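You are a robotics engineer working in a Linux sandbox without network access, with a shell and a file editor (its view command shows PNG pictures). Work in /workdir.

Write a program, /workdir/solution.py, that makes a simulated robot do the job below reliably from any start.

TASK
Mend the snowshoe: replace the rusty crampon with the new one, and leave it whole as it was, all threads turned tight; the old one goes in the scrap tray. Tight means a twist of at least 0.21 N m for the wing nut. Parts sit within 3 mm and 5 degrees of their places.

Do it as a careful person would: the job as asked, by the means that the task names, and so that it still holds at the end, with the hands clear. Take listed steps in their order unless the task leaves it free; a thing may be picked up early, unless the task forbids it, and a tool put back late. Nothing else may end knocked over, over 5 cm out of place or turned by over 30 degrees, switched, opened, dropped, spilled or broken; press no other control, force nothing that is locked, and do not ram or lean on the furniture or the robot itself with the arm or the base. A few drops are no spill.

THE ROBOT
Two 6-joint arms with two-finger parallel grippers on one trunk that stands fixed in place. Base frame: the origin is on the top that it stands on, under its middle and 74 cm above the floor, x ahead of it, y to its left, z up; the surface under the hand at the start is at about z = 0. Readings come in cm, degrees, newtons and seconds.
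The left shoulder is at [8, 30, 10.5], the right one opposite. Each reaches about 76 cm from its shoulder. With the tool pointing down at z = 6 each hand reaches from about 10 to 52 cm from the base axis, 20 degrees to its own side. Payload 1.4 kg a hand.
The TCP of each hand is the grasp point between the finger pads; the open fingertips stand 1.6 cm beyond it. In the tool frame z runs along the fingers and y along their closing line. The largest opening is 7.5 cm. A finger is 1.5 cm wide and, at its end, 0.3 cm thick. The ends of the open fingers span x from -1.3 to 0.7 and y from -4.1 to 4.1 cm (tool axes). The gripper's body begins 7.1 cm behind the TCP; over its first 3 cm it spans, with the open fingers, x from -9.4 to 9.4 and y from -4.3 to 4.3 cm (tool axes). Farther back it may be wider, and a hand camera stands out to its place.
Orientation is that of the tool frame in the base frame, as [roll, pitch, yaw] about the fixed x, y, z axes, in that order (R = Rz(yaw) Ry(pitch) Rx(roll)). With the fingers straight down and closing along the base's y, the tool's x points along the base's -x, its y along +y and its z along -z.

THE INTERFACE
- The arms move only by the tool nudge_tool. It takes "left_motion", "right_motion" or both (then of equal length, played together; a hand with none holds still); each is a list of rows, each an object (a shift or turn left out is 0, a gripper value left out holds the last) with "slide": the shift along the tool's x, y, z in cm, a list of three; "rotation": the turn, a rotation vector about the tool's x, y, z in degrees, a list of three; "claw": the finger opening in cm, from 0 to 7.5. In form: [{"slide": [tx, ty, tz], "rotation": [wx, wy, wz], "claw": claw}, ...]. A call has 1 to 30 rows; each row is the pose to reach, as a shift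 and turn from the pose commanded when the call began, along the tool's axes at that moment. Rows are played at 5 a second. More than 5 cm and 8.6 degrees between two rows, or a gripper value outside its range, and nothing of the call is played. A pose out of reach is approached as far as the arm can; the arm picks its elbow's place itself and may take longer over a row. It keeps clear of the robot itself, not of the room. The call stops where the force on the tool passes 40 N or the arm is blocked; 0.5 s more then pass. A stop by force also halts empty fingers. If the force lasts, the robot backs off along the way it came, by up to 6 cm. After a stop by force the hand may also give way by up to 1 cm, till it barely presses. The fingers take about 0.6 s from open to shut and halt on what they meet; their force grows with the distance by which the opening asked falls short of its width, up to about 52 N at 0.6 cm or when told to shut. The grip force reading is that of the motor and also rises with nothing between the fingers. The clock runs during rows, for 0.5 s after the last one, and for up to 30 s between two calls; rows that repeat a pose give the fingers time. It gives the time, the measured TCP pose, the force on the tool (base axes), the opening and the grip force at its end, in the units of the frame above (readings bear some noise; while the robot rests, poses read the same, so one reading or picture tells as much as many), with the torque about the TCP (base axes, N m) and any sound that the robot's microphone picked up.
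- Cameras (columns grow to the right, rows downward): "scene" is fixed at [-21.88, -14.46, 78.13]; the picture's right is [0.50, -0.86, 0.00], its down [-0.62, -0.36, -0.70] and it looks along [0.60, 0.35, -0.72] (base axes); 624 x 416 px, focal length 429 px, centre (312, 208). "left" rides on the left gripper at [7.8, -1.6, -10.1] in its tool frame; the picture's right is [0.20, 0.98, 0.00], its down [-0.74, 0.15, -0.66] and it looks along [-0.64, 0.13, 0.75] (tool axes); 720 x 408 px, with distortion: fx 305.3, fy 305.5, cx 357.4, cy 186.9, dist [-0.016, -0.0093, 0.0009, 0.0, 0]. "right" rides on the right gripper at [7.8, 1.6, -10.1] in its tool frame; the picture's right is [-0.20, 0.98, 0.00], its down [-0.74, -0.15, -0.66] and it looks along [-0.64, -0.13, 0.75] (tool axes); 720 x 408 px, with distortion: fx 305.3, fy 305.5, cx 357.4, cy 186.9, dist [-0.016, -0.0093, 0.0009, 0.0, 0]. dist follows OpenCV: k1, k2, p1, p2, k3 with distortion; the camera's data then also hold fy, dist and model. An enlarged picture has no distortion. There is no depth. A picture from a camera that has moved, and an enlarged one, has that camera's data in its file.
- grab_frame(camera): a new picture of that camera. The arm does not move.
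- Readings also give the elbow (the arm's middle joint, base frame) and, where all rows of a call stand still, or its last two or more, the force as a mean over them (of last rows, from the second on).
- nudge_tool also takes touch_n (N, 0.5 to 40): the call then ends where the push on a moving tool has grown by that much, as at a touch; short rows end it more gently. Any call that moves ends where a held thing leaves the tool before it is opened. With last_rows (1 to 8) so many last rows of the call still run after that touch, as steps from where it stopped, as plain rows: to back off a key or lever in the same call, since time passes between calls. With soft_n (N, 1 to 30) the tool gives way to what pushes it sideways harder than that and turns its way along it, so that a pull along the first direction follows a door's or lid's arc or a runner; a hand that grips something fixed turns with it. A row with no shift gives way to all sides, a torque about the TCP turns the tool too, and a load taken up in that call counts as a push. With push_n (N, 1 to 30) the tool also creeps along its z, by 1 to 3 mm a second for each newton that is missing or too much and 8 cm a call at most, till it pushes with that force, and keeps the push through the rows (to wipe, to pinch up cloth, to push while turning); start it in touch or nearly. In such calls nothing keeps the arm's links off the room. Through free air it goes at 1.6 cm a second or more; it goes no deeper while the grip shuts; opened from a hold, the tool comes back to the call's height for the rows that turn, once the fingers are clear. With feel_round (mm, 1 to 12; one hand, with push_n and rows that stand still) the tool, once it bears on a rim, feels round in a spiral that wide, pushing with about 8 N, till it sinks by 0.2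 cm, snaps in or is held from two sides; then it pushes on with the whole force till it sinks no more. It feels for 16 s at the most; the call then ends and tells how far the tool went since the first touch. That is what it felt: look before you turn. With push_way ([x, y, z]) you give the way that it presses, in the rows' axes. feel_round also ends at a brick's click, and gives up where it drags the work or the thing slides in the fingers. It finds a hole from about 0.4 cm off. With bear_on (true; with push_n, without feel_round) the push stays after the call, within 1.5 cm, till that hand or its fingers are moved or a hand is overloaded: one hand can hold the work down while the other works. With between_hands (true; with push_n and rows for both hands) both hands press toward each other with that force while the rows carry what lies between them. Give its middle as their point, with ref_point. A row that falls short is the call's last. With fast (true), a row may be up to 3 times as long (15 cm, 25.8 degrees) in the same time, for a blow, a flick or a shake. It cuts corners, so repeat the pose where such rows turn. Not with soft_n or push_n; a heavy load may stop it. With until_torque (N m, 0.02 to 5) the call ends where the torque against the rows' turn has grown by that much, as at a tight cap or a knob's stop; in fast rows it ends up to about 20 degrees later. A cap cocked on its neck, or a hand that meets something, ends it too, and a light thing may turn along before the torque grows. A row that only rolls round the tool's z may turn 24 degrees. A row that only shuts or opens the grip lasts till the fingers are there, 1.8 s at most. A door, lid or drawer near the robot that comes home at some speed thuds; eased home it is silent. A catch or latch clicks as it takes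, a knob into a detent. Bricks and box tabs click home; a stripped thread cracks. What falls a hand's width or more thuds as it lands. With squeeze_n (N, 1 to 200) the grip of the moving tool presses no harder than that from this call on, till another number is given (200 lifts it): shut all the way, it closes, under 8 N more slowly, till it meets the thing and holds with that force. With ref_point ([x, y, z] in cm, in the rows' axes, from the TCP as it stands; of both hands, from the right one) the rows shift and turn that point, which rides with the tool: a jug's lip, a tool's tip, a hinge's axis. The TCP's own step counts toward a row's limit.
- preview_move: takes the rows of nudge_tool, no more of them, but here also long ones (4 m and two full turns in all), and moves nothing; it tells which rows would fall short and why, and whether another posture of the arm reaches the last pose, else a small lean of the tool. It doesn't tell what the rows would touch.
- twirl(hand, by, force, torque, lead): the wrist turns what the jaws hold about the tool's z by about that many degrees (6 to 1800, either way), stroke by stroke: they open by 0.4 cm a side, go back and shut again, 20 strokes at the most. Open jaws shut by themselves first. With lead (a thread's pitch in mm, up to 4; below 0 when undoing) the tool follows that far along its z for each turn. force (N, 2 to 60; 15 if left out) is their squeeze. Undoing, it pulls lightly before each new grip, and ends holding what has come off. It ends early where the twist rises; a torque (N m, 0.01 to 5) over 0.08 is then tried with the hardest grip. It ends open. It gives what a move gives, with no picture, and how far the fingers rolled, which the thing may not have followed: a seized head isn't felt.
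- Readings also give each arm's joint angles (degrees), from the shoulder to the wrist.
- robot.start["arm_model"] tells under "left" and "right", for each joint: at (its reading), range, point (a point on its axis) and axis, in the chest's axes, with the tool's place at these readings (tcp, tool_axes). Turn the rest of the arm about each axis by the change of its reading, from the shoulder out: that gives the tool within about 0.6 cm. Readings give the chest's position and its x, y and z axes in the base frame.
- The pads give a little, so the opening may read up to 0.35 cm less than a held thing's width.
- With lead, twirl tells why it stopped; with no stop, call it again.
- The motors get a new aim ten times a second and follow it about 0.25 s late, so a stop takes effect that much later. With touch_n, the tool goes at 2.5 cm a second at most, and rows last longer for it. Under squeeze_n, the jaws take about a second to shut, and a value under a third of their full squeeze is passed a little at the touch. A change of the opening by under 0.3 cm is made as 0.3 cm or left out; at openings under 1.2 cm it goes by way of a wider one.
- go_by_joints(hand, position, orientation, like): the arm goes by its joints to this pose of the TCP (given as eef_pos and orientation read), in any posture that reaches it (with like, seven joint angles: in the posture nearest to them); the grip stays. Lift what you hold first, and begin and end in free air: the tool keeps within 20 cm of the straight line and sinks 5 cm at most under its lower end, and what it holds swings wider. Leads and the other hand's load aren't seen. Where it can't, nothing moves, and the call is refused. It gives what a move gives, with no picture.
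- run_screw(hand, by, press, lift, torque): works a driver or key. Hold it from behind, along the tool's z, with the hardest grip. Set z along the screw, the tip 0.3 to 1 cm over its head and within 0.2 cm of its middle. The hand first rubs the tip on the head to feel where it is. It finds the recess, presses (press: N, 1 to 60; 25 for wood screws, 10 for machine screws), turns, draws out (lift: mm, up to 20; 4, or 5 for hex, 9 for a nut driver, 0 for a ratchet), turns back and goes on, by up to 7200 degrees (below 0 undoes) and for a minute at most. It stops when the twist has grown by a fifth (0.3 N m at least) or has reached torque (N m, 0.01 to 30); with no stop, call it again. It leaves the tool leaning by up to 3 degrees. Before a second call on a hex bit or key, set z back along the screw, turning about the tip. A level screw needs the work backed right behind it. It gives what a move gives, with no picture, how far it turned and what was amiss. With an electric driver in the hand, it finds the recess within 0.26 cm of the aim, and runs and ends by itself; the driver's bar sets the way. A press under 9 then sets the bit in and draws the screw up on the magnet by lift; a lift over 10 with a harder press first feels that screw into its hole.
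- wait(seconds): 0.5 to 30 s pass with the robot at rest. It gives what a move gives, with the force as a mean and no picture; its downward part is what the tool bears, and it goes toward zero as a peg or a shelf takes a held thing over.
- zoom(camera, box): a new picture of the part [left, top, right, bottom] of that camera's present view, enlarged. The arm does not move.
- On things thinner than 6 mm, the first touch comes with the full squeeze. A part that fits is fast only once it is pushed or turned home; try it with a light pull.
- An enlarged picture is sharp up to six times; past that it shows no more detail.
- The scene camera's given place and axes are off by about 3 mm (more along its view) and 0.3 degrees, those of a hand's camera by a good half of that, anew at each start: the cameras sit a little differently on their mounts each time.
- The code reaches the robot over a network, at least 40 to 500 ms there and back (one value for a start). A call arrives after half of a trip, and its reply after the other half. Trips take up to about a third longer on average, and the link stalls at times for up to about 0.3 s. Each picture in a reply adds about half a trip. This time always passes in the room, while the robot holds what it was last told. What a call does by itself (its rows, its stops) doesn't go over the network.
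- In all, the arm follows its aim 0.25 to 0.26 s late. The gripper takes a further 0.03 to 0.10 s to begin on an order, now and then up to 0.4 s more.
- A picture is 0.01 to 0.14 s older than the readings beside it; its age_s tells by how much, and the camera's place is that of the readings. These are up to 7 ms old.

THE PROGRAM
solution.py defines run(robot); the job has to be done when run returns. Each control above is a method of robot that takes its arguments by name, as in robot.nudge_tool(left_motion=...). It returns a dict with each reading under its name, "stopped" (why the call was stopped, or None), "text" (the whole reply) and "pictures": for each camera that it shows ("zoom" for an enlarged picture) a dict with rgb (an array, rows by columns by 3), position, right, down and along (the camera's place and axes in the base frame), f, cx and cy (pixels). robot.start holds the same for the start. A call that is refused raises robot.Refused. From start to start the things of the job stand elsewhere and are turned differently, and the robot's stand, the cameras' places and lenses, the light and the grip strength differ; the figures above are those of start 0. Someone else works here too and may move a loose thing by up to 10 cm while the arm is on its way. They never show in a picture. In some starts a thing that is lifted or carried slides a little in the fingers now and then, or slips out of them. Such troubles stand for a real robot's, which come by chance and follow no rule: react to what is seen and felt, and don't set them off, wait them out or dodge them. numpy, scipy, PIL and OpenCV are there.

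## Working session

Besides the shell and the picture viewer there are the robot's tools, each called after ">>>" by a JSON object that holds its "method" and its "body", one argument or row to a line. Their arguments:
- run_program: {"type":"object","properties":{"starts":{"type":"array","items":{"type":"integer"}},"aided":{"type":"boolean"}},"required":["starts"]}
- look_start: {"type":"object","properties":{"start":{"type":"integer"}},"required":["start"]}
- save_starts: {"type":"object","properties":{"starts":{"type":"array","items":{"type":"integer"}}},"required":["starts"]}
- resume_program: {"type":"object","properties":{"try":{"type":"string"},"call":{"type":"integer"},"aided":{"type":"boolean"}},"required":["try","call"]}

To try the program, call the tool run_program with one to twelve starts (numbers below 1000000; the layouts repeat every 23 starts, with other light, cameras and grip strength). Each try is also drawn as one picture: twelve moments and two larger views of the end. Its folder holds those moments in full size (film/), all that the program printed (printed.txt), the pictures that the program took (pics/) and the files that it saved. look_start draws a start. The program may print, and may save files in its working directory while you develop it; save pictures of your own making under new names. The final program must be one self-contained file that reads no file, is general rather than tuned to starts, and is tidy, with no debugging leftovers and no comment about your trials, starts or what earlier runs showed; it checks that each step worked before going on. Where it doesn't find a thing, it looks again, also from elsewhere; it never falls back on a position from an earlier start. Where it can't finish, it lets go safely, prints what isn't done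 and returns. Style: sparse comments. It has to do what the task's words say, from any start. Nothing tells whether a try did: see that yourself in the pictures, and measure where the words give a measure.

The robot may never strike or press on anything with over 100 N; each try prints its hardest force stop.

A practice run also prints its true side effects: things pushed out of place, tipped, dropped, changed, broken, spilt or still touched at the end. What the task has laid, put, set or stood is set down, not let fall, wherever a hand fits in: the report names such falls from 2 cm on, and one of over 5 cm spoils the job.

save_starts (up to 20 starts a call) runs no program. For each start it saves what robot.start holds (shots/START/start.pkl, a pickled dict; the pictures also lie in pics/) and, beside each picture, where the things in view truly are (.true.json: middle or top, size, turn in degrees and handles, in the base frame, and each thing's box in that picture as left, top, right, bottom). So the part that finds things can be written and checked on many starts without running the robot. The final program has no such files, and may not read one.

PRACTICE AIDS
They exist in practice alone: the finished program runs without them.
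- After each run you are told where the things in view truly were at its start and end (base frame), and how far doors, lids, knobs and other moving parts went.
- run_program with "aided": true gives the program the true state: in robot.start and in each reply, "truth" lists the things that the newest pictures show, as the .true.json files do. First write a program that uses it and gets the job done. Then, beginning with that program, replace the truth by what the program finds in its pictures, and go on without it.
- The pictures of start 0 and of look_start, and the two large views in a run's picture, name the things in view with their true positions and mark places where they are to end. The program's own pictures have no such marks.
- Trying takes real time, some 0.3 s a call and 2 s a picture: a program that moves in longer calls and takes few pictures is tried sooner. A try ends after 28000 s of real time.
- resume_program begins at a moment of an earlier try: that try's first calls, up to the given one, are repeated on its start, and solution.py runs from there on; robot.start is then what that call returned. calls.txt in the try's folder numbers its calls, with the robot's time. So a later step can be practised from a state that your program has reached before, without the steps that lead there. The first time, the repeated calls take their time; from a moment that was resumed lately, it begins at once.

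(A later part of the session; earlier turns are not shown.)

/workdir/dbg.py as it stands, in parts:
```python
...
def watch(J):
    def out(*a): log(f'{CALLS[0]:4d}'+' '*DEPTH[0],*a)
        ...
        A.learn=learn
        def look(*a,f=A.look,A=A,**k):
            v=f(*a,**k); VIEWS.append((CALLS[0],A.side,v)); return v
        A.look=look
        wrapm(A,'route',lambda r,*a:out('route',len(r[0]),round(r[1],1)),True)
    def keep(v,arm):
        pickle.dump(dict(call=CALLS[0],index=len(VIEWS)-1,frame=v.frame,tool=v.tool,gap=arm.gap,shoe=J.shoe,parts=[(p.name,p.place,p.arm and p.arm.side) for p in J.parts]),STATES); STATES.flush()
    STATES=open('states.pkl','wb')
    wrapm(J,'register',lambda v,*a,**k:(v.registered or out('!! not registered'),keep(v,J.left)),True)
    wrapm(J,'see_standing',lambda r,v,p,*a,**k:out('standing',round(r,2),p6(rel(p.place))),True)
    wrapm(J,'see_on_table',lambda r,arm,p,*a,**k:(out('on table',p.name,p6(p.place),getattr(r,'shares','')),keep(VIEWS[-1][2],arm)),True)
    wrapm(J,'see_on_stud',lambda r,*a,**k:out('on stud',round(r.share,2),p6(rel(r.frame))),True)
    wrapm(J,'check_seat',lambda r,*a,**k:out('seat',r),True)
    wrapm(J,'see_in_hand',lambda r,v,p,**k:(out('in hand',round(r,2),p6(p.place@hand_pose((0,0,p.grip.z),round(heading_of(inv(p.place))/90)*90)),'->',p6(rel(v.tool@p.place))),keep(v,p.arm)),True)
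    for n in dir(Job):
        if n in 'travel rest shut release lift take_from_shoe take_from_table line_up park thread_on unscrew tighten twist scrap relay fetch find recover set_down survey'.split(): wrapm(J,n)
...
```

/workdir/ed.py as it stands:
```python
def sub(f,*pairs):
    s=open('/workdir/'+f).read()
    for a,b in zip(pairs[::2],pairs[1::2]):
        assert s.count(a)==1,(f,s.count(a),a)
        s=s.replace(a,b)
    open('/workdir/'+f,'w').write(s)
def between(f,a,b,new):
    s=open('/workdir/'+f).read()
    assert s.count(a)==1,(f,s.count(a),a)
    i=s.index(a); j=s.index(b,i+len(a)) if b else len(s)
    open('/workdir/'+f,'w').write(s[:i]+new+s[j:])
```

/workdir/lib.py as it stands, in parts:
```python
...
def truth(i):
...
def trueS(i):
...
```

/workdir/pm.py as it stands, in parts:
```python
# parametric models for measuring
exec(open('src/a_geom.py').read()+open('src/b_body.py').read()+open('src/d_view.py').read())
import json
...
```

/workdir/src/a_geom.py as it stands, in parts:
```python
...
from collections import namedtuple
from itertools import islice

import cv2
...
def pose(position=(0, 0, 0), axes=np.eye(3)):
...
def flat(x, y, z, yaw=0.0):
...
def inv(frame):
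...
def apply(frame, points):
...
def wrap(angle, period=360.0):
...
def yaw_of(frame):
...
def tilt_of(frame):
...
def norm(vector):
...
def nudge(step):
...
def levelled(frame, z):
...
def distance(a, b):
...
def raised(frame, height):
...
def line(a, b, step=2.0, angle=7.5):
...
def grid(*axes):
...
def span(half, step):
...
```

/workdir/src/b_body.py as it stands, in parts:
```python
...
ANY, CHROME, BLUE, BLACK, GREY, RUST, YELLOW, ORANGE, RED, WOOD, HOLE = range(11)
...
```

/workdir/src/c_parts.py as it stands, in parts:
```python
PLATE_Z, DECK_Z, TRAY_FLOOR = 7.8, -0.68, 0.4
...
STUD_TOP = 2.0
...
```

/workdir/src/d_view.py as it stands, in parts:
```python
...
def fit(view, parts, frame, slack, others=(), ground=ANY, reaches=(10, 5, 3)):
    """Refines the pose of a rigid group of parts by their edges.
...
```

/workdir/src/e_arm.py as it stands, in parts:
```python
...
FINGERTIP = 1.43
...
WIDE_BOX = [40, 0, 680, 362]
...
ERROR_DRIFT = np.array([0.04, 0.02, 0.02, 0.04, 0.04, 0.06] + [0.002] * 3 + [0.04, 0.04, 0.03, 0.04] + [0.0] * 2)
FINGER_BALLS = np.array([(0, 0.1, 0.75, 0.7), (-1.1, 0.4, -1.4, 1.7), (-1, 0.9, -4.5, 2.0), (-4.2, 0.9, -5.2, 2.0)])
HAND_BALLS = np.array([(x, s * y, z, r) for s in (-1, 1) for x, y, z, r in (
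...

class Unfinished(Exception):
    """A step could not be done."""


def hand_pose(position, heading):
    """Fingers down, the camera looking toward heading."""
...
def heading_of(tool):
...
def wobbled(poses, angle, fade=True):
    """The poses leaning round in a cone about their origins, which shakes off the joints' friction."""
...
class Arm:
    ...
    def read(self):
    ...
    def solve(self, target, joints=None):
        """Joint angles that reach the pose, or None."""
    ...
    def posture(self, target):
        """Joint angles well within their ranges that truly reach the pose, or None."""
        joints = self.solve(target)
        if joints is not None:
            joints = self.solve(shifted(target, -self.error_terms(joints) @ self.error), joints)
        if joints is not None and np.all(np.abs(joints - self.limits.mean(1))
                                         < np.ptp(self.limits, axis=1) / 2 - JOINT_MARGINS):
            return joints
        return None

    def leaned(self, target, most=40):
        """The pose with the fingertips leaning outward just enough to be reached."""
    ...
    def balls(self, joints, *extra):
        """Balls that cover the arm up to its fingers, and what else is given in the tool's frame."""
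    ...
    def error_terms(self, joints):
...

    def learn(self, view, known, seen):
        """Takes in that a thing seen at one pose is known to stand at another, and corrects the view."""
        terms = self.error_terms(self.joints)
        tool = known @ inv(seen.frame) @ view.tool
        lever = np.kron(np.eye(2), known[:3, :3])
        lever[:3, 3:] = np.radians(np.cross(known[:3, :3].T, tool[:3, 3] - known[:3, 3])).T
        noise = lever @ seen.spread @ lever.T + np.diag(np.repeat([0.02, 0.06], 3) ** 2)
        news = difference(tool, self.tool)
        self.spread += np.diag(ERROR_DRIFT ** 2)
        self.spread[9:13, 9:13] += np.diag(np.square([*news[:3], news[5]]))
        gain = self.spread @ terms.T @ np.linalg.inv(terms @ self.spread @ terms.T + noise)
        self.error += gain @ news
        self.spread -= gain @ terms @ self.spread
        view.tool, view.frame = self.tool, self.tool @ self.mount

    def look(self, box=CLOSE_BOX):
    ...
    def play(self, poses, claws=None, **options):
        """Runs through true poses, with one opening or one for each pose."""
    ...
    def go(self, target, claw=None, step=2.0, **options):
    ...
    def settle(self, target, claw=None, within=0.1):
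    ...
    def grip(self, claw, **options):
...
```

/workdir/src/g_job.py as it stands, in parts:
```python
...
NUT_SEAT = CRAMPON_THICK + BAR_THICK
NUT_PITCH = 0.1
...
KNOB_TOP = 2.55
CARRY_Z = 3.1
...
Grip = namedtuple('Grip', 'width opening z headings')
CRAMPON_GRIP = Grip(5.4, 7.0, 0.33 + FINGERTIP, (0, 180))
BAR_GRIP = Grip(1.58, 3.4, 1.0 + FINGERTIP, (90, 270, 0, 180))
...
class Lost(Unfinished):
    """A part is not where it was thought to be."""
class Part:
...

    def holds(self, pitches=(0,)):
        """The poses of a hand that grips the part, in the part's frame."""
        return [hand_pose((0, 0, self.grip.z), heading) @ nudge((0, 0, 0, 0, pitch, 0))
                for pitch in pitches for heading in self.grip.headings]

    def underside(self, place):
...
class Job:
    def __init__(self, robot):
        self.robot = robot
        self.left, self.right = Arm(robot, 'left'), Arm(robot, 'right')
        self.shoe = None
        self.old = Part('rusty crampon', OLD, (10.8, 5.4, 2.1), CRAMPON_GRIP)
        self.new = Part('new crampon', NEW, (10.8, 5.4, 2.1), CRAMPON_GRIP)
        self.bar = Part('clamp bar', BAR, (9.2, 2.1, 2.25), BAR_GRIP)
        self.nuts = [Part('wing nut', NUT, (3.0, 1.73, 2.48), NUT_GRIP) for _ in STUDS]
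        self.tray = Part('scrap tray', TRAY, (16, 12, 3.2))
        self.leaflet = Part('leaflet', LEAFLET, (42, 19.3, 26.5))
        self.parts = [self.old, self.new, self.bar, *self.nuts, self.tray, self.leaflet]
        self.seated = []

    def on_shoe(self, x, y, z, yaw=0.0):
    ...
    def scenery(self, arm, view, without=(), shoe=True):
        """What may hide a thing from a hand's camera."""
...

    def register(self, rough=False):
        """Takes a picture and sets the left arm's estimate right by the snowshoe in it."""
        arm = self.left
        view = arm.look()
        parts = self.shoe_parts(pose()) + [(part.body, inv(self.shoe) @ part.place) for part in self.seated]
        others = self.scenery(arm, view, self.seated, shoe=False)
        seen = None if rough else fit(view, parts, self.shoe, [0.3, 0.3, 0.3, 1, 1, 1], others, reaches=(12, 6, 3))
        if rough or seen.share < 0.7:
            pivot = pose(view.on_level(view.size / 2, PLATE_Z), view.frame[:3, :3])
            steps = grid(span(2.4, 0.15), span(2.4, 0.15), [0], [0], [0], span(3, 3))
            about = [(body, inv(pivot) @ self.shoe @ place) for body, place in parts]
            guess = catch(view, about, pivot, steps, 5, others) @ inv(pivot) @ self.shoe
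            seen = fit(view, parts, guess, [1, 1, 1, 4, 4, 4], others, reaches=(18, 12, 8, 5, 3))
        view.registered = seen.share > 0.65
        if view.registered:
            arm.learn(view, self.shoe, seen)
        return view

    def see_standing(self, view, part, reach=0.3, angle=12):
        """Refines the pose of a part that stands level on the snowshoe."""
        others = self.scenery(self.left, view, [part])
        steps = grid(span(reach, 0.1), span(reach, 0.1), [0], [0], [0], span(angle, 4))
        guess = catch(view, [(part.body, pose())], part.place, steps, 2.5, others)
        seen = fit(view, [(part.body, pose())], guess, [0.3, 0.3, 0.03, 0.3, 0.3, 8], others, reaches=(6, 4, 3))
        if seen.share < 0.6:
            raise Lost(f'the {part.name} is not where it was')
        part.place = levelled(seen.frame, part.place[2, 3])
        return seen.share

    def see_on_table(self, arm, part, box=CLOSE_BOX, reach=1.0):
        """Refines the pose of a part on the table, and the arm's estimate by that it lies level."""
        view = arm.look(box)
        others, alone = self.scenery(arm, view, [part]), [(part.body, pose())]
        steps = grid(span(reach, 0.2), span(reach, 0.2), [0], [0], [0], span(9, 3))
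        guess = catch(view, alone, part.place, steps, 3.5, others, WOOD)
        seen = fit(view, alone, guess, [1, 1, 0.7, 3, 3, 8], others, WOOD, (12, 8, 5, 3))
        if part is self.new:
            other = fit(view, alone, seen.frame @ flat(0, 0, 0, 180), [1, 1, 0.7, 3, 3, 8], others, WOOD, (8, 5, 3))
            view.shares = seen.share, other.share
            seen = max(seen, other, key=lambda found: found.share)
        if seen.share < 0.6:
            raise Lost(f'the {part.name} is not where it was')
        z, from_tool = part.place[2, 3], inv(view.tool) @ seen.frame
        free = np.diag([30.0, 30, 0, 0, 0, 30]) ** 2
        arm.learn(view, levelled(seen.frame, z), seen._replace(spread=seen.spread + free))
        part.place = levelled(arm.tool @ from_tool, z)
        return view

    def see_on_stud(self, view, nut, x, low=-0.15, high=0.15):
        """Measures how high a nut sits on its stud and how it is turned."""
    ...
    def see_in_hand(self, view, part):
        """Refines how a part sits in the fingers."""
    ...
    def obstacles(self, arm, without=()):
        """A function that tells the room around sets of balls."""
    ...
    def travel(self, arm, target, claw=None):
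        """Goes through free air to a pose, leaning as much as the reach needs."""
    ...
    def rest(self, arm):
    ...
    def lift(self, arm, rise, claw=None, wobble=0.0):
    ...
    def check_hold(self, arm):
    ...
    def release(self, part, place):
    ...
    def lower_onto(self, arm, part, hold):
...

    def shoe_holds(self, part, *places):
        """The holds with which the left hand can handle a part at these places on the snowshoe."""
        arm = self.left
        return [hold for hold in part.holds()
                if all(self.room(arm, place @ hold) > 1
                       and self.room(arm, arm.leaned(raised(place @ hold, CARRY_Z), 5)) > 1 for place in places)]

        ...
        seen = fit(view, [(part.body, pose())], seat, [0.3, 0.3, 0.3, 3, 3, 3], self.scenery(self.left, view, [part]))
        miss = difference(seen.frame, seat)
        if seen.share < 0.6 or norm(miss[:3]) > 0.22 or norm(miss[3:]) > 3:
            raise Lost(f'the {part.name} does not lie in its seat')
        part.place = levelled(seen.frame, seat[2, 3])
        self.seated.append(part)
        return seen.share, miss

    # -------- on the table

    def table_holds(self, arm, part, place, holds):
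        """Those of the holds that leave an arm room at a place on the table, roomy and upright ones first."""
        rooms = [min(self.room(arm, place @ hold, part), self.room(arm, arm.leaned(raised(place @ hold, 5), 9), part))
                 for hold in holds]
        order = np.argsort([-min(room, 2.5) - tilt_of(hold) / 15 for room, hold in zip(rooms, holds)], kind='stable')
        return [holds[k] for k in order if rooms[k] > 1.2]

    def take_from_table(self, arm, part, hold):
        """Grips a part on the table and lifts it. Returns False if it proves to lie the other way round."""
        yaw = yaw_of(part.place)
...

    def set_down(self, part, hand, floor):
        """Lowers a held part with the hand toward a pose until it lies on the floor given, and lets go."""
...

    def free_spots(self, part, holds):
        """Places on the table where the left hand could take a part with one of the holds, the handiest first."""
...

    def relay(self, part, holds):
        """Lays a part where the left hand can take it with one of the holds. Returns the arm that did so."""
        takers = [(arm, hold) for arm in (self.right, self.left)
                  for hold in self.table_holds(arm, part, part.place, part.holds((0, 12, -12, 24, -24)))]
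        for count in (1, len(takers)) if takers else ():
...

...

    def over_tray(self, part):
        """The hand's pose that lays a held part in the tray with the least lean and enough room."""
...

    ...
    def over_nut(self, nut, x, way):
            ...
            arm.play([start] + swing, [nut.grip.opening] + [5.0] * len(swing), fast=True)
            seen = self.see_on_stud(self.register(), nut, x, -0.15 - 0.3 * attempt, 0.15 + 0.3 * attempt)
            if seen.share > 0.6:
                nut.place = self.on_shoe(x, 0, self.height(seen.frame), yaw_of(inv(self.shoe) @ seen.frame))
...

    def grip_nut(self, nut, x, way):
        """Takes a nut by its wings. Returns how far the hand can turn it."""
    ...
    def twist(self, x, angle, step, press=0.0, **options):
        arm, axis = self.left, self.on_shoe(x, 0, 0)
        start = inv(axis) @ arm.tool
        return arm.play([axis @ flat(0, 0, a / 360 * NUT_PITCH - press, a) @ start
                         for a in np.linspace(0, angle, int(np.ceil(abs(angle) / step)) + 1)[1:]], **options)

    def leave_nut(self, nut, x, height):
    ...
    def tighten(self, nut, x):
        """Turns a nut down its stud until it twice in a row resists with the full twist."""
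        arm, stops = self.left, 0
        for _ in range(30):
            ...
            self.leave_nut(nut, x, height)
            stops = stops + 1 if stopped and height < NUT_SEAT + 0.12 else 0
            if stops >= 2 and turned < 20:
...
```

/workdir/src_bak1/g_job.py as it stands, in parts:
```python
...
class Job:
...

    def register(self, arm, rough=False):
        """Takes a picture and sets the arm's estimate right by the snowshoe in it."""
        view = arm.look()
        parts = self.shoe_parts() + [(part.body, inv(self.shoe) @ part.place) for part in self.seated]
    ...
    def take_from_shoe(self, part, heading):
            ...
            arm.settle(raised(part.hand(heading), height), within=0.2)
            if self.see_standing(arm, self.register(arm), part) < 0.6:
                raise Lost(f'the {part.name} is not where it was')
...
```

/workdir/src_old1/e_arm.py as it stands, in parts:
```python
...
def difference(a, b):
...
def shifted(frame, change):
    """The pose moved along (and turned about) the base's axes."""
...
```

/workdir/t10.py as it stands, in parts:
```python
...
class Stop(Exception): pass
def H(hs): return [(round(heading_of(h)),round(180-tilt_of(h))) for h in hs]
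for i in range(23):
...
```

View /workdir/v/a.png

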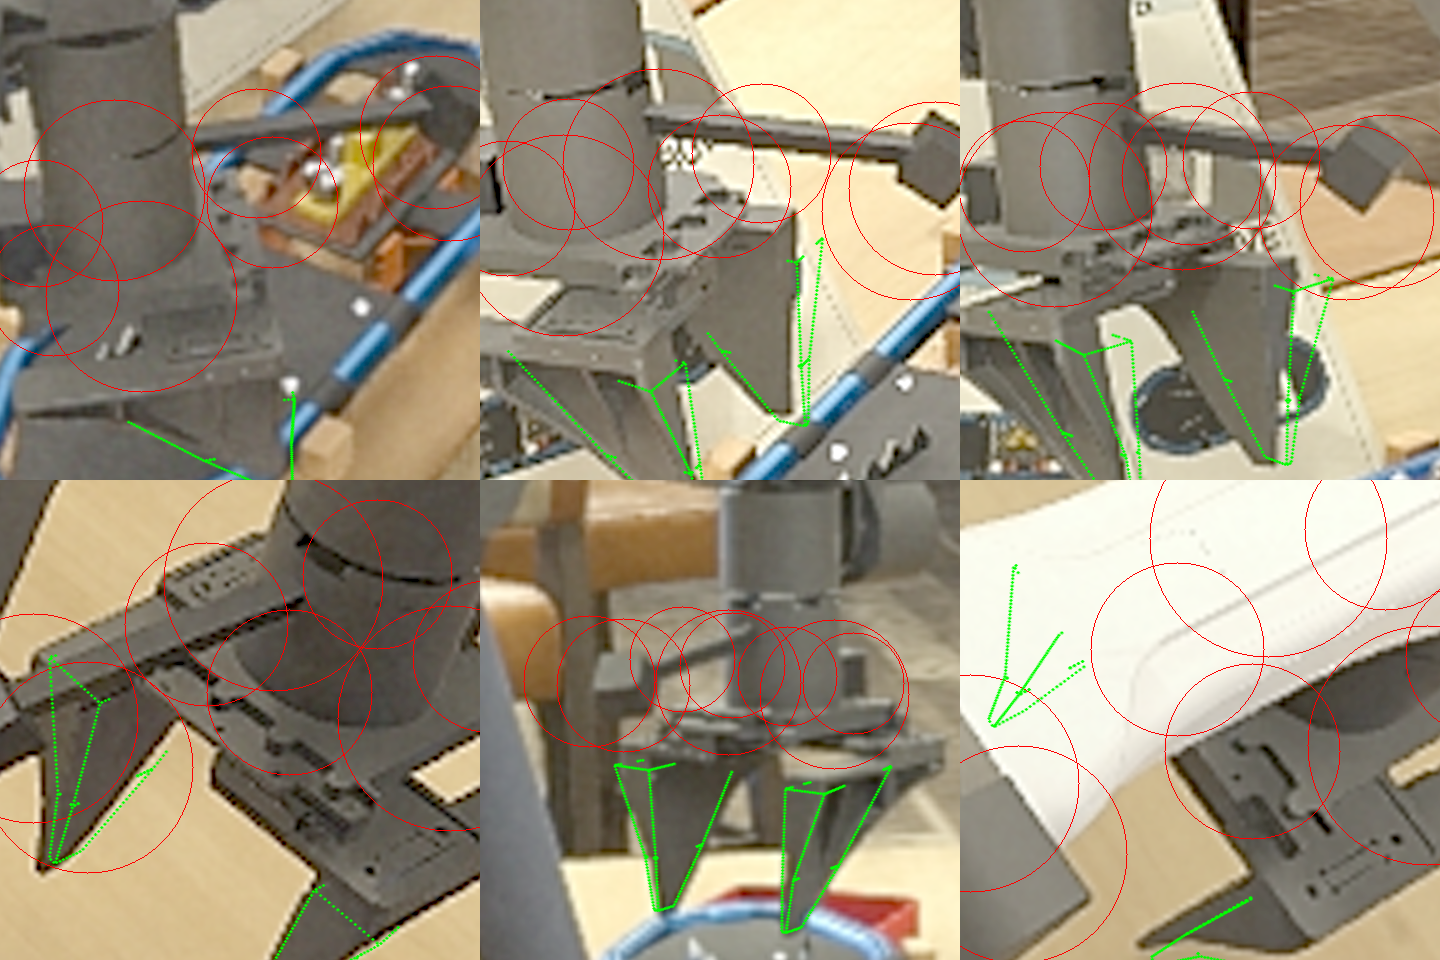

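```bash
cd /workdir; python3 - <<'E'
from ed import *
between('src/e_arm.py','FINGER_BALLS =','class Unfinished','''FINGER_BALLS = np.vstack([np.linspace(a, b, count) for a, b, count in (
    ((0, 0.1, 1.0, 0.5), (0.2, 0.3, -1.1, 0.45), 3), ((-1.2, 0.2, 0, 0.45), (-6, 0.8, -5.4, 0.5), 6),
    ((0.2, 0.7, -2.2, 0.45), (0.1, 2.1, -5.4, 0.5), 3), ((-1.5, 0.5, -2.2, 0.5), (-3, 1.4, -5.4, 0.6), 3),
    ((-8.6, 0.7, -6.7, 0.9), (0, 1.8, -6.7, 0.9), 5))])
HAND_BALLS = np.array([(x, s * y, z, r) for s in (-1, 1) for x, y, z, r in (
    (-4, 2, -9.5, 3.0), (-7.5, 2.5, -8.7, 2.0), (-0.5, 2.7, -8.5, 1.6), (3.5, 0.8, -12, 1.8), (8.3, 1.2, -10.8, 2.1))])


''')
sub('src/e_arm.py','''    def learn(self, view, known, seen):''','''    def doubt(self):
        """The spread of the tool's true pose, along and about the base's axes."""
        terms = self.error_terms(self.joints)
        return np.sqrt(np.diag(terms @ self.spread @ terms.T))

    def learn(self, view, known, seen):''')
sub('src/g_job.py','Grip(5.4, 7.0,','Grip(5.4, 6.5,','''    def holds(self, pitches=(0,)):''','''    def holds(self, pitches=(0,), shifts=(0,)):''',
'''        return [hand_pose((0, 0, self.grip.z), heading) @ nudge((0, 0, 0, 0, pitch, 0))
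                for pitch in pitches for heading in self.grip.headings]
''','''        return [hand_pose((shift, 0, self.grip.z), heading) @ nudge((0, 0, 0, 0, pitch, 0))
                for shift, pitch, heading in grid(shifts, pitches, self.grip.headings)]
''','part.holds((0, 12, -12, 24, -24))','part.holds(span(24, 12), span(2.5, 2.5))',
'''        order = np.argsort([-min(room, 2.5) - tilt_of(hold) / 15 for room, hold in zip(rooms, holds)], kind='stable')
        return [holds[k] for k in order if rooms[k] > 1.2]
''','''        costs = [abs(hold[0, 3]) / 5 - tilt_of(hold) / 20 - min(room, 2.2) for room, hold in zip(rooms, holds)]
        return [holds[k] for k in np.argsort(costs, kind='stable') if rooms[k] > least]
''','def table_holds(self, arm, part, place, holds):','def table_holds(self, arm, part, place, holds, least=1.5):',
'span(2.5, 2.5)))]','span(2.5, 2.5)), 0.4)]',
'''        seen = fit(view, alone, guess, [1, 1, 0.7, 3, 3, 8], others, WOOD, (12, 8, 5, 3))
''','''        slack = np.r_[1, 1, 0.25 + arm.doubt()[2], [0.4 + arm.doubt()[3:5].max()] * 2, 8]
        seen = fit(view, alone, guess, slack, others, WOOD, (12, 8, 5, 3))
''','flat(0, 0, 0, 180), [1, 1, 0.7, 3, 3, 8], others','flat(0, 0, 0, 180), slack, others')
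sub('src/g_job.py','''            seen = self.see_on_stud(self.register(), nut, x, -0.15 - 0.3 * attempt, 0.15 + 0.3 * attempt)
''','''            before = arm.tool
            seen = self.see_on_stud(self.register(), nut, x, -0.15 - 0.3 * attempt, 0.15 + 0.3 * attempt)
            if self.creep is not None:
                self.creep = np.clip(self.creep + 0.6 * difference(arm.tool, before)[:2], -0.4, 0.4)
''','''        arm, axis = self.left, self.on_shoe(x, 0, 0)
        start = inv(axis) @ arm.tool
        return arm.play([axis @ flat(0, 0, a / 360 * NUT_PITCH - press, a) @ start
                         for a in np.linspace(0, angle, int(np.ceil(abs(angle) / step)) + 1)[1:]], **options)
''','''        """Turns the hand about a stud, leaning against the creep that earlier strokes gave the snowshoe."""
        arm, axis = self.left, self.on_shoe(x, 0, 0)
        start = inv(axis) @ arm.tool
        self.creep = np.zeros(2) if self.creep is None else self.creep
        return arm.play([shifted(axis @ flat(0, 0, a / 360 * NUT_PITCH - press, a) @ start, self.creep * abs(a) / 180)
                         for a in np.linspace(0, angle, int(np.ceil(abs(angle) / step)) + 1)[1:]], **options)
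''','''        self.shoe = None
''','''        self.shoe = self.creep = None
''','''        arm = self.left
        for _ in range(30):
            angle = self.grip_nut(nut, x, 1)''','''        arm, self.creep = self.left, None
        for _ in range(30):
            angle = self.grip_nut(nut, x, 1)''','arm, stops = self.left, 0','arm, stops, self.creep = self.left, 0, None','height < NUT_SEAT + 0.12','height < NUT_SEAT + 0.3')
sub('t10.py',"[(round(heading_of(h)),round(180-tilt_of(h))) for h in hs]","[(round(heading_of(h)),round(180-tilt_of(h)),float(h[0,3])) for h in hs]")
E
python3 t10.py
```

```text
0 [21.  -9.7] -108 [(0, 0, 0.0)] [1.9] 
1 [29.9 -4. ] -19 [] [] (Stop('right', [(0, 0, 0.0)], 2.2, array([24., -4.]), 0, [(180, 0, 0.0), (0, 0, 0.0)]), 1.9)
2 [ 42.1 -17.7] 178 [] [] (Stop('right', [(180, 0, 2.5)], 2.3, array([18., -8.]), 180, [(0, 0, 0.0)]), 1.7)
3 [ 39.3 -15. ] 159 [] [] (Stop('right', [(180, 0, 0.0)], 2.3, array([24., -4.]), 180, [(0, 0, 0.0), (180, 0, 0.0)]), 2.0)
4 [ 27.2 -26.8] -63 [] [] (Stop('right', [(0, 0, 0.0)], 2.8, array([ 20., -10.]), -60, [(0, 0, 0.0)]), 1.9)
5 [27.9 -9.1] -45 [(0, 0, 0.0)] [2.8] 
6 [ 15.8 -16.1] 55 [] [] (Unfinished('the new crampon is out of reach'), 5.2)
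7 [ 21.  -13.9] 168 [(180, 0, 0.0)] [2.8] 
8 [15.3 -4.2] -157 [(0, 0, 0.0)] [2.0] 
9 [ 11.5 -10.6] 155 [] [] (Stop('right', [(180, 0, 0.0)], 2.8, array([ 12., -10.]), 180, [(0, 0, 0.0), (180, 0, 0.0)]), 1.6)
10 [  9.4 -13.3] 131 [] [] (Unfinished('the new crampon is out of reach'), 5.2)
11 [ 33.  -22.2] -15 [] [] (Stop('right', [(0, 0, 0.0)], 2.8, array([16., -8.]), 0, [(0, 0, 0.0)]), 1.8)
12 [  9.  -14.5] 84 [] [] (Stop('right', [(0, 0, 2.5)], 1.9, array([  8., -10.]), 20, [(0, 0, 0.0), (180, 0, 0.0)]), 1.8)
13 [14.9 -0.4] 72 [(180, 0, 0.0)] [2.8] 
14 [ 39.3 -18.3] 106 [] [] (Stop('right', [(0, 0, 0.0)], 2.8, array([18., -8.]), 180, [(0, 0, 0.0)]), 2.1)
15 [ 8.9 -4.8] -127 [] [] (Stop('right', [(180, 0, -2.5)], 1.0, array([ 10., -10.]), -160, [(180, 0, 0.0), (0, 0, 0.0)]), 2.2)
16 [33.3 -7.7] 141 [] [] (Stop('right', [(0, 0, 0.0)], 2.8, array([30., -6.]), 140, [(180, 0, 0.0)]), 2.0)
17 [11.6 -8.7] -112 [] [] (Stop('right', [(180, 0, 0.0)], 2.7, array([ 10., -10.]), -160, [(180, 0, 0.0), (0, 0, 0.0)]), 2.1)
18 [ 38.2 -17.9] 39 [] [] (Stop('right', [(0, 0, 0.0)], 2.6, array([16., -8.]), 0, [(0, 0, 0.0)]), 2.1)
19 [14.9  4.5] -167 [(0, 0, 0.0)] [2.0] 
20 [ 22.6 -21.5] 127 [] [] (Unfinished('the new crampon is out of reach'), 5.5)
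21 [ 22.4 -12.2] 31 [(180, 0, 0.0)] [2.0] 
22 [ 31.2 -13.9] -19 [] [] (Stop('right', [(0, 0, 0.0)], 2.4, array([16., -8.]), 0, [(0, 0, 0.0)]), 2.0)
```

```bash
cd /workdir; python3 - <<'E'
from ed import *
f='src/g_job.py'
sub(f,'''    def register(self, rough=False):
        """Takes a picture and sets the left arm's estimate right by the snowshoe in it."""
        arm = self.left
''','''    def register(self, arm, rough=False):
        """Takes a picture and sets the arm's estimate right by the snowshoe in it."""
''','''    def see_standing(self, view, part, reach=0.3, angle=12):
        """Refines the pose of a part that stands level on the snowshoe."""
''','''    def see_standing(self, part, reach=0.3, angle=12):
        """Refines the pose of a part that stands level on the snowshoe."""
        view = self.register(self.left)
''')
between(f,'    def shoe_holds(','    # -------- on the table','''    def shoe_holds(self, arm, holds, *places):
        """Those of the holds with which an arm can handle a part at these places on the snowshoe."""
        return [hold for hold in holds if all(self.room(arm, raised(place @ hold, rise)) > 1
                                              for place in places for rise in (0, 2.5))]

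    def take_from_shoe(self, part, hold):
        """Grips a part that lies on the snowshoe and lifts it clear."""
        arm = self.left
        rise = part.size[2] + FINGERTIP + 0.6 - part.grip.z
        hover = max(rise, KNOB_TOP + FINGERTIP + 0.4 - self.height(part.place @ hold))
        self.travel(arm, raised(part.place @ hold, hover + 0.5), part.grip.opening)
        for height in (hover, rise):
            arm.settle(raised(part.place @ hold, height), within=0.2)
            self.see_standing(part)
        self.lower_onto(arm, part, hold)
        self.see_in_hand(self.register(arm), part)
        self.lift(arm, CARRY_Z - self.height(arm.tool @ part.place), wobble=1.0)

    def line_up(self, part, target, within):
        """Brings a held part to a pose over the snowshoe, by sight."""
        arm = part.arm
        for _ in range(4):
            arm.settle(target @ inv(part.place), within=max(within, 0.07))
            self.check_hold(arm)
            view = self.register(arm)
            self.see_in_hand(view, part)
            miss = difference(view.tool @ part.place, target)
            if norm(miss[:2]) + np.radians(abs(miss[5])) * part.size[0] / 3 < within and norm(miss[3:5]) < 1.5:
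                break

    def carry_over(self, part, target):
        arm = part.arm
        if distance(arm.tool, target) > 25 or self.height(arm.tool) < 0:
            self.travel(arm, levelled(target, PLATE_Z + CARRY_Z + 2) @ inv(part.place))
            if not self.register(arm, arm is self.right).registered:
                raise Lost('the snowshoe is not where it was')
        self.travel(arm, levelled(target, PLATE_Z + CARRY_Z + 0.2) @ inv(part.place))

    def park(self, part, spot):
        """Sets a held part down on the deck."""
        arm = part.arm
        self.carry_over(part, spot)
        self.line_up(part, raised(spot, 1.6), 0.3)
        down = raised(spot, -0.1) @ inv(part.place)
        arm.play(wobbled(line(arm.goal, down, 0.25) + [down] * 4, 1.0))
        self.check_hold(arm)
        self.release(part, levelled(arm.tool @ part.place, spot[2, 3]))
        self.lift(arm, KNOB_TOP + FINGERTIP + 0.8 - self.height(arm.tool))
        self.see_standing(part)

    def thread_on(self, part, seat):
        """Lowers a held part over the studs down to its seat, and lets go."""
        arm = part.arm
        above = levelled(seat, PLATE_Z + STUD_TOP + 0.3)
        self.carry_over(part, seat)
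        for _ in range(6):
            self.line_up(part, above, 0.06)
            entered = raised(above, -0.3 - min(0.7, STUD_TOP - self.height(seat))) @ inv(part.place)
            arm.play(wobbled(line(arm.goal, entered, 0.07) + [entered] * 6, 1.0, fade=False) + [entered])
            self.check_hold(arm)
            view = self.register(arm)
            self.see_in_hand(view, part)
            now = view.tool @ part.place
            if self.height(now) < STUD_TOP - 0.35 and tilt_of(now) < 4:
                break
            self.lift(arm, 1.2)
        else:
            raise Unfinished(f'the {part.name} does not go over the studs')
        home = raised(seat, -0.12) @ inv(part.place)
        arm.play(wobbled(line(arm.goal, home, 0.12) + [home] * 8, 1.0))
        self.release(part, seat)
        self.lift(arm, max(KNOB_TOP, self.height(seat) + part.size[2]) + FINGERTIP + 0.5 - self.height(arm.tool))

    def check_seat(self, arm, part, seat):
        view = self.register(arm)
        seen = fit(view, [(part.body, pose())], seat, [0.3, 0.3, 0.3, 3, 3, 3], self.scenery(arm, view, [part]))
        miss = difference(seen.frame, seat)
        if seen.share < 0.6 or norm(miss[:3]) > 0.22 or norm(miss[3:]) > 3:
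            raise Lost(f'the {part.name} does not lie in its seat')
        part.place = levelled(seen.frame, seat[2, 3])
        self.seated.append(part)
        return seen.share, miss

''')
between(f,'    def table_holds(','    def take_from_table(','''    def takers(self, part, place, options, least=1.5):
        """Those options of arm and hold that have room at a place on the table, roomy and plain ones first."""
        rated = []
        for arm, hold in options:
            room = self.room(arm, place @ hold, part)
            if room > least and self.room(arm, arm.leaned(raised(place @ hold, 5), 9), part) > least:
                rated.append((abs(hold[0, 3]) / 5 - tilt_of(hold) / 20 - min(room, 2.2) + (arm is self.right), arm, hold))
        return [option[1:] for option in sorted(rated, key=lambda option: option[0])]

''')
between(f,'    def free_spots(','    def over_tray(','''    def relay(self, part, mounters):
        """Lays a part where one of the mounters can take it."""
        options = [(arm, hold) for arm in (self.left, self.right) for hold in part.holds(span(24, 12), span(2.5, 2.5))]
        takers = self.takers(part, part.place, options, 0.4)
        spots = [flat(x, y, 0, yaw) for x, y, yaw in grid(range(8, 35, 2), range(-22, 25, 2), range(0, 360, 20))]
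        rooms = self.obstacles(self.left, [part])(np.array([part.balls(raised(spot, 2.5)) for spot in spots]))
        costs = {k: distance(spot, part.place) + abs(wrap(yaw_of(spot) - yaw_of(part.place))) / 15 - 4 * min(rooms[k], 5)
                 for k, spot in enumerate(spots) if rooms[k] > 2}
        slips = grid((-0.7, 0.7), (-0.7, 0.7), [0], [0], [0], (-5, 5))
        for arm, hold in takers[:6]:
            for spot in (spots[k] for k in sorted(costs, key=costs.get)):
                if (all(self.takers(part, spot @ nudge(slip), mounters) for slip in slips)
                        and self.takers(part, spot, [(arm, hold)])):
                    if self.take_from_table(arm, part, hold):
                        self.travel(arm, raised(spot, 4) @ inv(part.place))
                        self.see_in_hand(arm.look(), part)
                        self.set_down(part, spot @ inv(part.place), 0)
                        self.see_on_table(arm, part, WIDE_BOX)
                    self.rest(arm)
                    return
        raise Unfinished(f'the {part.name} is out of reach')

    def fetch(self, part, seat):
        """Takes a part from the table with an arm and a hold that suit its seat."""
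        mounters = [(arm, hold) for arm, pitches in ((self.left, [0]), (self.right, span(12, 12)))
                    for hold in self.shoe_holds(arm, part.holds(pitches), seat)]
        for _ in range(5):
            takers = self.takers(part, part.place, mounters)
            if not takers:
                self.relay(part, mounters)
            elif self.take_from_table(takers[0][0], part, takers[0][1]):
                return
            else:
                self.rest(takers[0][0])
        raise Unfinished(f'the {part.name} cannot be taken')

''')
s=open('/workdir/'+f).read().replace('self.register()','self.register(arm)'); open('/workdir/'+f,'w').write(s)
sub('src/a_geom.py','from itertools import islice\n','')
sub('src/e_arm.py','''        joints = self.solve(target)
        if joints is not None:
''','''        joints = self.solve(target) if norm(apply(target, (0, 0, -20)) - self.points[1]) < 60 else None
        if joints is not None:
''')
sub('dbg.py',"lambda v,*a,**k:(v.registered or out('!! not registered'),keep(v,J.left))","lambda v,arm,*a,**k:(v.registered or out('!! not registered'),keep(v,arm))","lambda r,v,p,*a,**k:out('standing'","lambda r,p,*a,**k:out('standing'")
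E
cat > t10.py <<'E'
from lib import *
import inspect
class R: pass
class Stop(Exception): pass
def H(hs): return [(a.side[0],round(heading_of(h)),round(180-tilt_of(h)),float(h[0,3])) for a,h in hs]
for i in range(23):
    r=R(); r.start=start(i); J=Job(r); t=truth(i); S=J.shoe=trueS(i)
    def P(n): o=[o for o in t[n] if o['yaw']!=45][0]; return flat(*o['centre'][:2],0,o['yaw'])
    J.tray.place,J.new.place,J.leaflet.place=P('scrap tray'),P('crampon'),P('leaflet')
    for A in (J.left,J.right):
        o=1 if A is J.left else -1
        Hh=hand_pose(apply(flat(*A.points[0,:2],0,45*o),(24,0,15)),-15*o); q=A.posture(Hh); assert q is not None
        A.reply=dict(A.reply); A.reply[A.side+'_joint angles']=list(np.insert(q,2,0))
    def tk(arm,part,hold):
        l=inspect.stack()[1].frame.f_locals; spot=l.get('spot')
        raise Stop(H([(arm,hold)]),float(round(J.room(arm,part.place@hold,part),1)),*(() if spot is None else (spot[:2,3].tolist(),round(yaw_of(spot)),H(J.takers(part,spot,l['mounters'])))))
    J.take_from_table=tk; t0=time.time()
    try: J.fetch(J.new,S)
    except Exception as e: print(i,J.new.place[:2,3],round(yaw_of(J.new.place)),e,round(time.time()-t0,1),[len(J.shoe_holds(J.left,p.holds(),*pl)) for p,pl in ((J.old,[S]),(J.bar,[J.on_shoe(0,0,.3),J.on_shoe(-19.5,0,DECK_Z)]))])
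E
python3 t10.py
```

```text
0 [21.  -9.7] -108 ([('l', 0, 0, 0.0)], 1.9) 0.0 [2, 0]
1 [29.9 -4. ] -19 ([('l', 0, 0, 2.5)], 2.3, [30.0, -6.0], -20, [('l', 0, 0, 0.0)]) 1.7 [2, 3]
2 [ 42.1 -17.7] 178 ([('r', 180, 0, 2.5)], 2.3, [24.0, -16.0], -160, [('l', 0, 0, 0.0)]) 1.9 [1, 2]
3 [ 39.3 -15. ] 159 ([('r', 180, 0, 0.0)], 2.3, [34.0, -10.0], -160, [('l', 0, 0, 0.0), ('l', 180, 0, 0.0)]) 1.9 [2, 3]
4 [ 27.2 -26.8] -63 ([('r', 0, 0, 0.0)], 2.8, [22.0, -12.0], -60, [('l', 0, 0, 0.0)]) 2.3 [1, 2]
5 [27.9 -9.1] -45 ([('l', 0, 0, 0.0)], 2.8) 0.0 [2, 3]
6 [ 15.8 -16.1] 55 ([('l', 180, 12, 0.0)], 0.7, [18.0, -20.0], 120, [('r', 180, 12, 0.0)]) 1.5 [2, 3]
7 [ 21.  -13.9] 168 ([('l', 180, 0, 0.0)], 2.8) 0.0 [2, 0]
8 [15.3 -4.2] -157 ([('l', 0, 0, 0.0)], 2.0) 0.0 [2, 2]
9 [ 11.5 -10.6] 155 ([('l', 180, 12, 0.0)], 2.3, [12.0, -10.0], -160, [('l', 180, 0, 0.0), ('l', 0, 0, 0.0)]) 1.9 [2, 0]
10 [  9.4 -13.3] 131 ([('r', 0, 0, 0.0)], 1.3, [18.0, -20.0], 120, [('r', 180, 12, 0.0)]) 1.5 [2, 3]
11 [ 33.  -22.2] -15 ([('r', 0, 0, 0.0)], 2.8, [24.0, -14.0], 0, [('l', 0, 0, 0.0)]) 2.2 [1, 2]
12 [  9.  -14.5] 84 ([('l', 180, 24, 0.0)], 2.0, [18.0, -20.0], 120, [('r', 180, 12, 0.0)]) 2.0 [2, 2]
13 [14.9 -0.4] 72 ([('l', 180, 0, 0.0)], 2.8) 0.0 [2, 0]
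14 [ 39.3 -18.3] 106 ([('r', 0, 0, 0.0)], 2.8, [26.0, -16.0], 40, [('l', 0, 0, 0.0)]) 2.4 [1, 2]
15 [ 8.9 -4.8] -127 ([('l', 0, 12, -2.5)], 0.8, [10.0, -10.0], -160, [('l', 180, 0, 0.0), ('l', 0, 0, 0.0)]) 1.8 [2, 0]
16 [33.3 -7.7] 141 ([('l', 180, 0, 2.5)], 2.8, [30.0, -8.0], 140, [('l', 180, 0, 0.0)]) 1.5 [2, 3]
17 [11.6 -8.7] -112 ([('l', 0, 12, 0.0)], 2.6, [12.0, -10.0], -160, [('l', 180, 0, 0.0), ('l', 0, 0, 0.0)]) 1.7 [2, 0]
18 [ 38.2 -17.9] 39 ([('r', 0, 0, 0.0)], 2.6, [26.0, -16.0], 40, [('l', 0, 0, 0.0)]) 1.8 [1, 2]
19 [14.9  4.5] -167 ([('l', 0, 0, 0.0)], 2.0) 0.0 [2, 0]
20 [ 22.6 -21.5] 127 ([('r', 180, 12, 0.0)], 2.8) 0.0 [2, 3]
21 [ 22.4 -12.2] 31 ([('l', 180, 0, 0.0)], 2.0) 0.0 [2, 3]
22 [ 31.2 -13.9] -19 ([('r', 0, 0, 0.0)], 2.4, [22.0, -12.0], -40, [('l', 0, 0, 0.0)]) 2.0 [1, 2]
```

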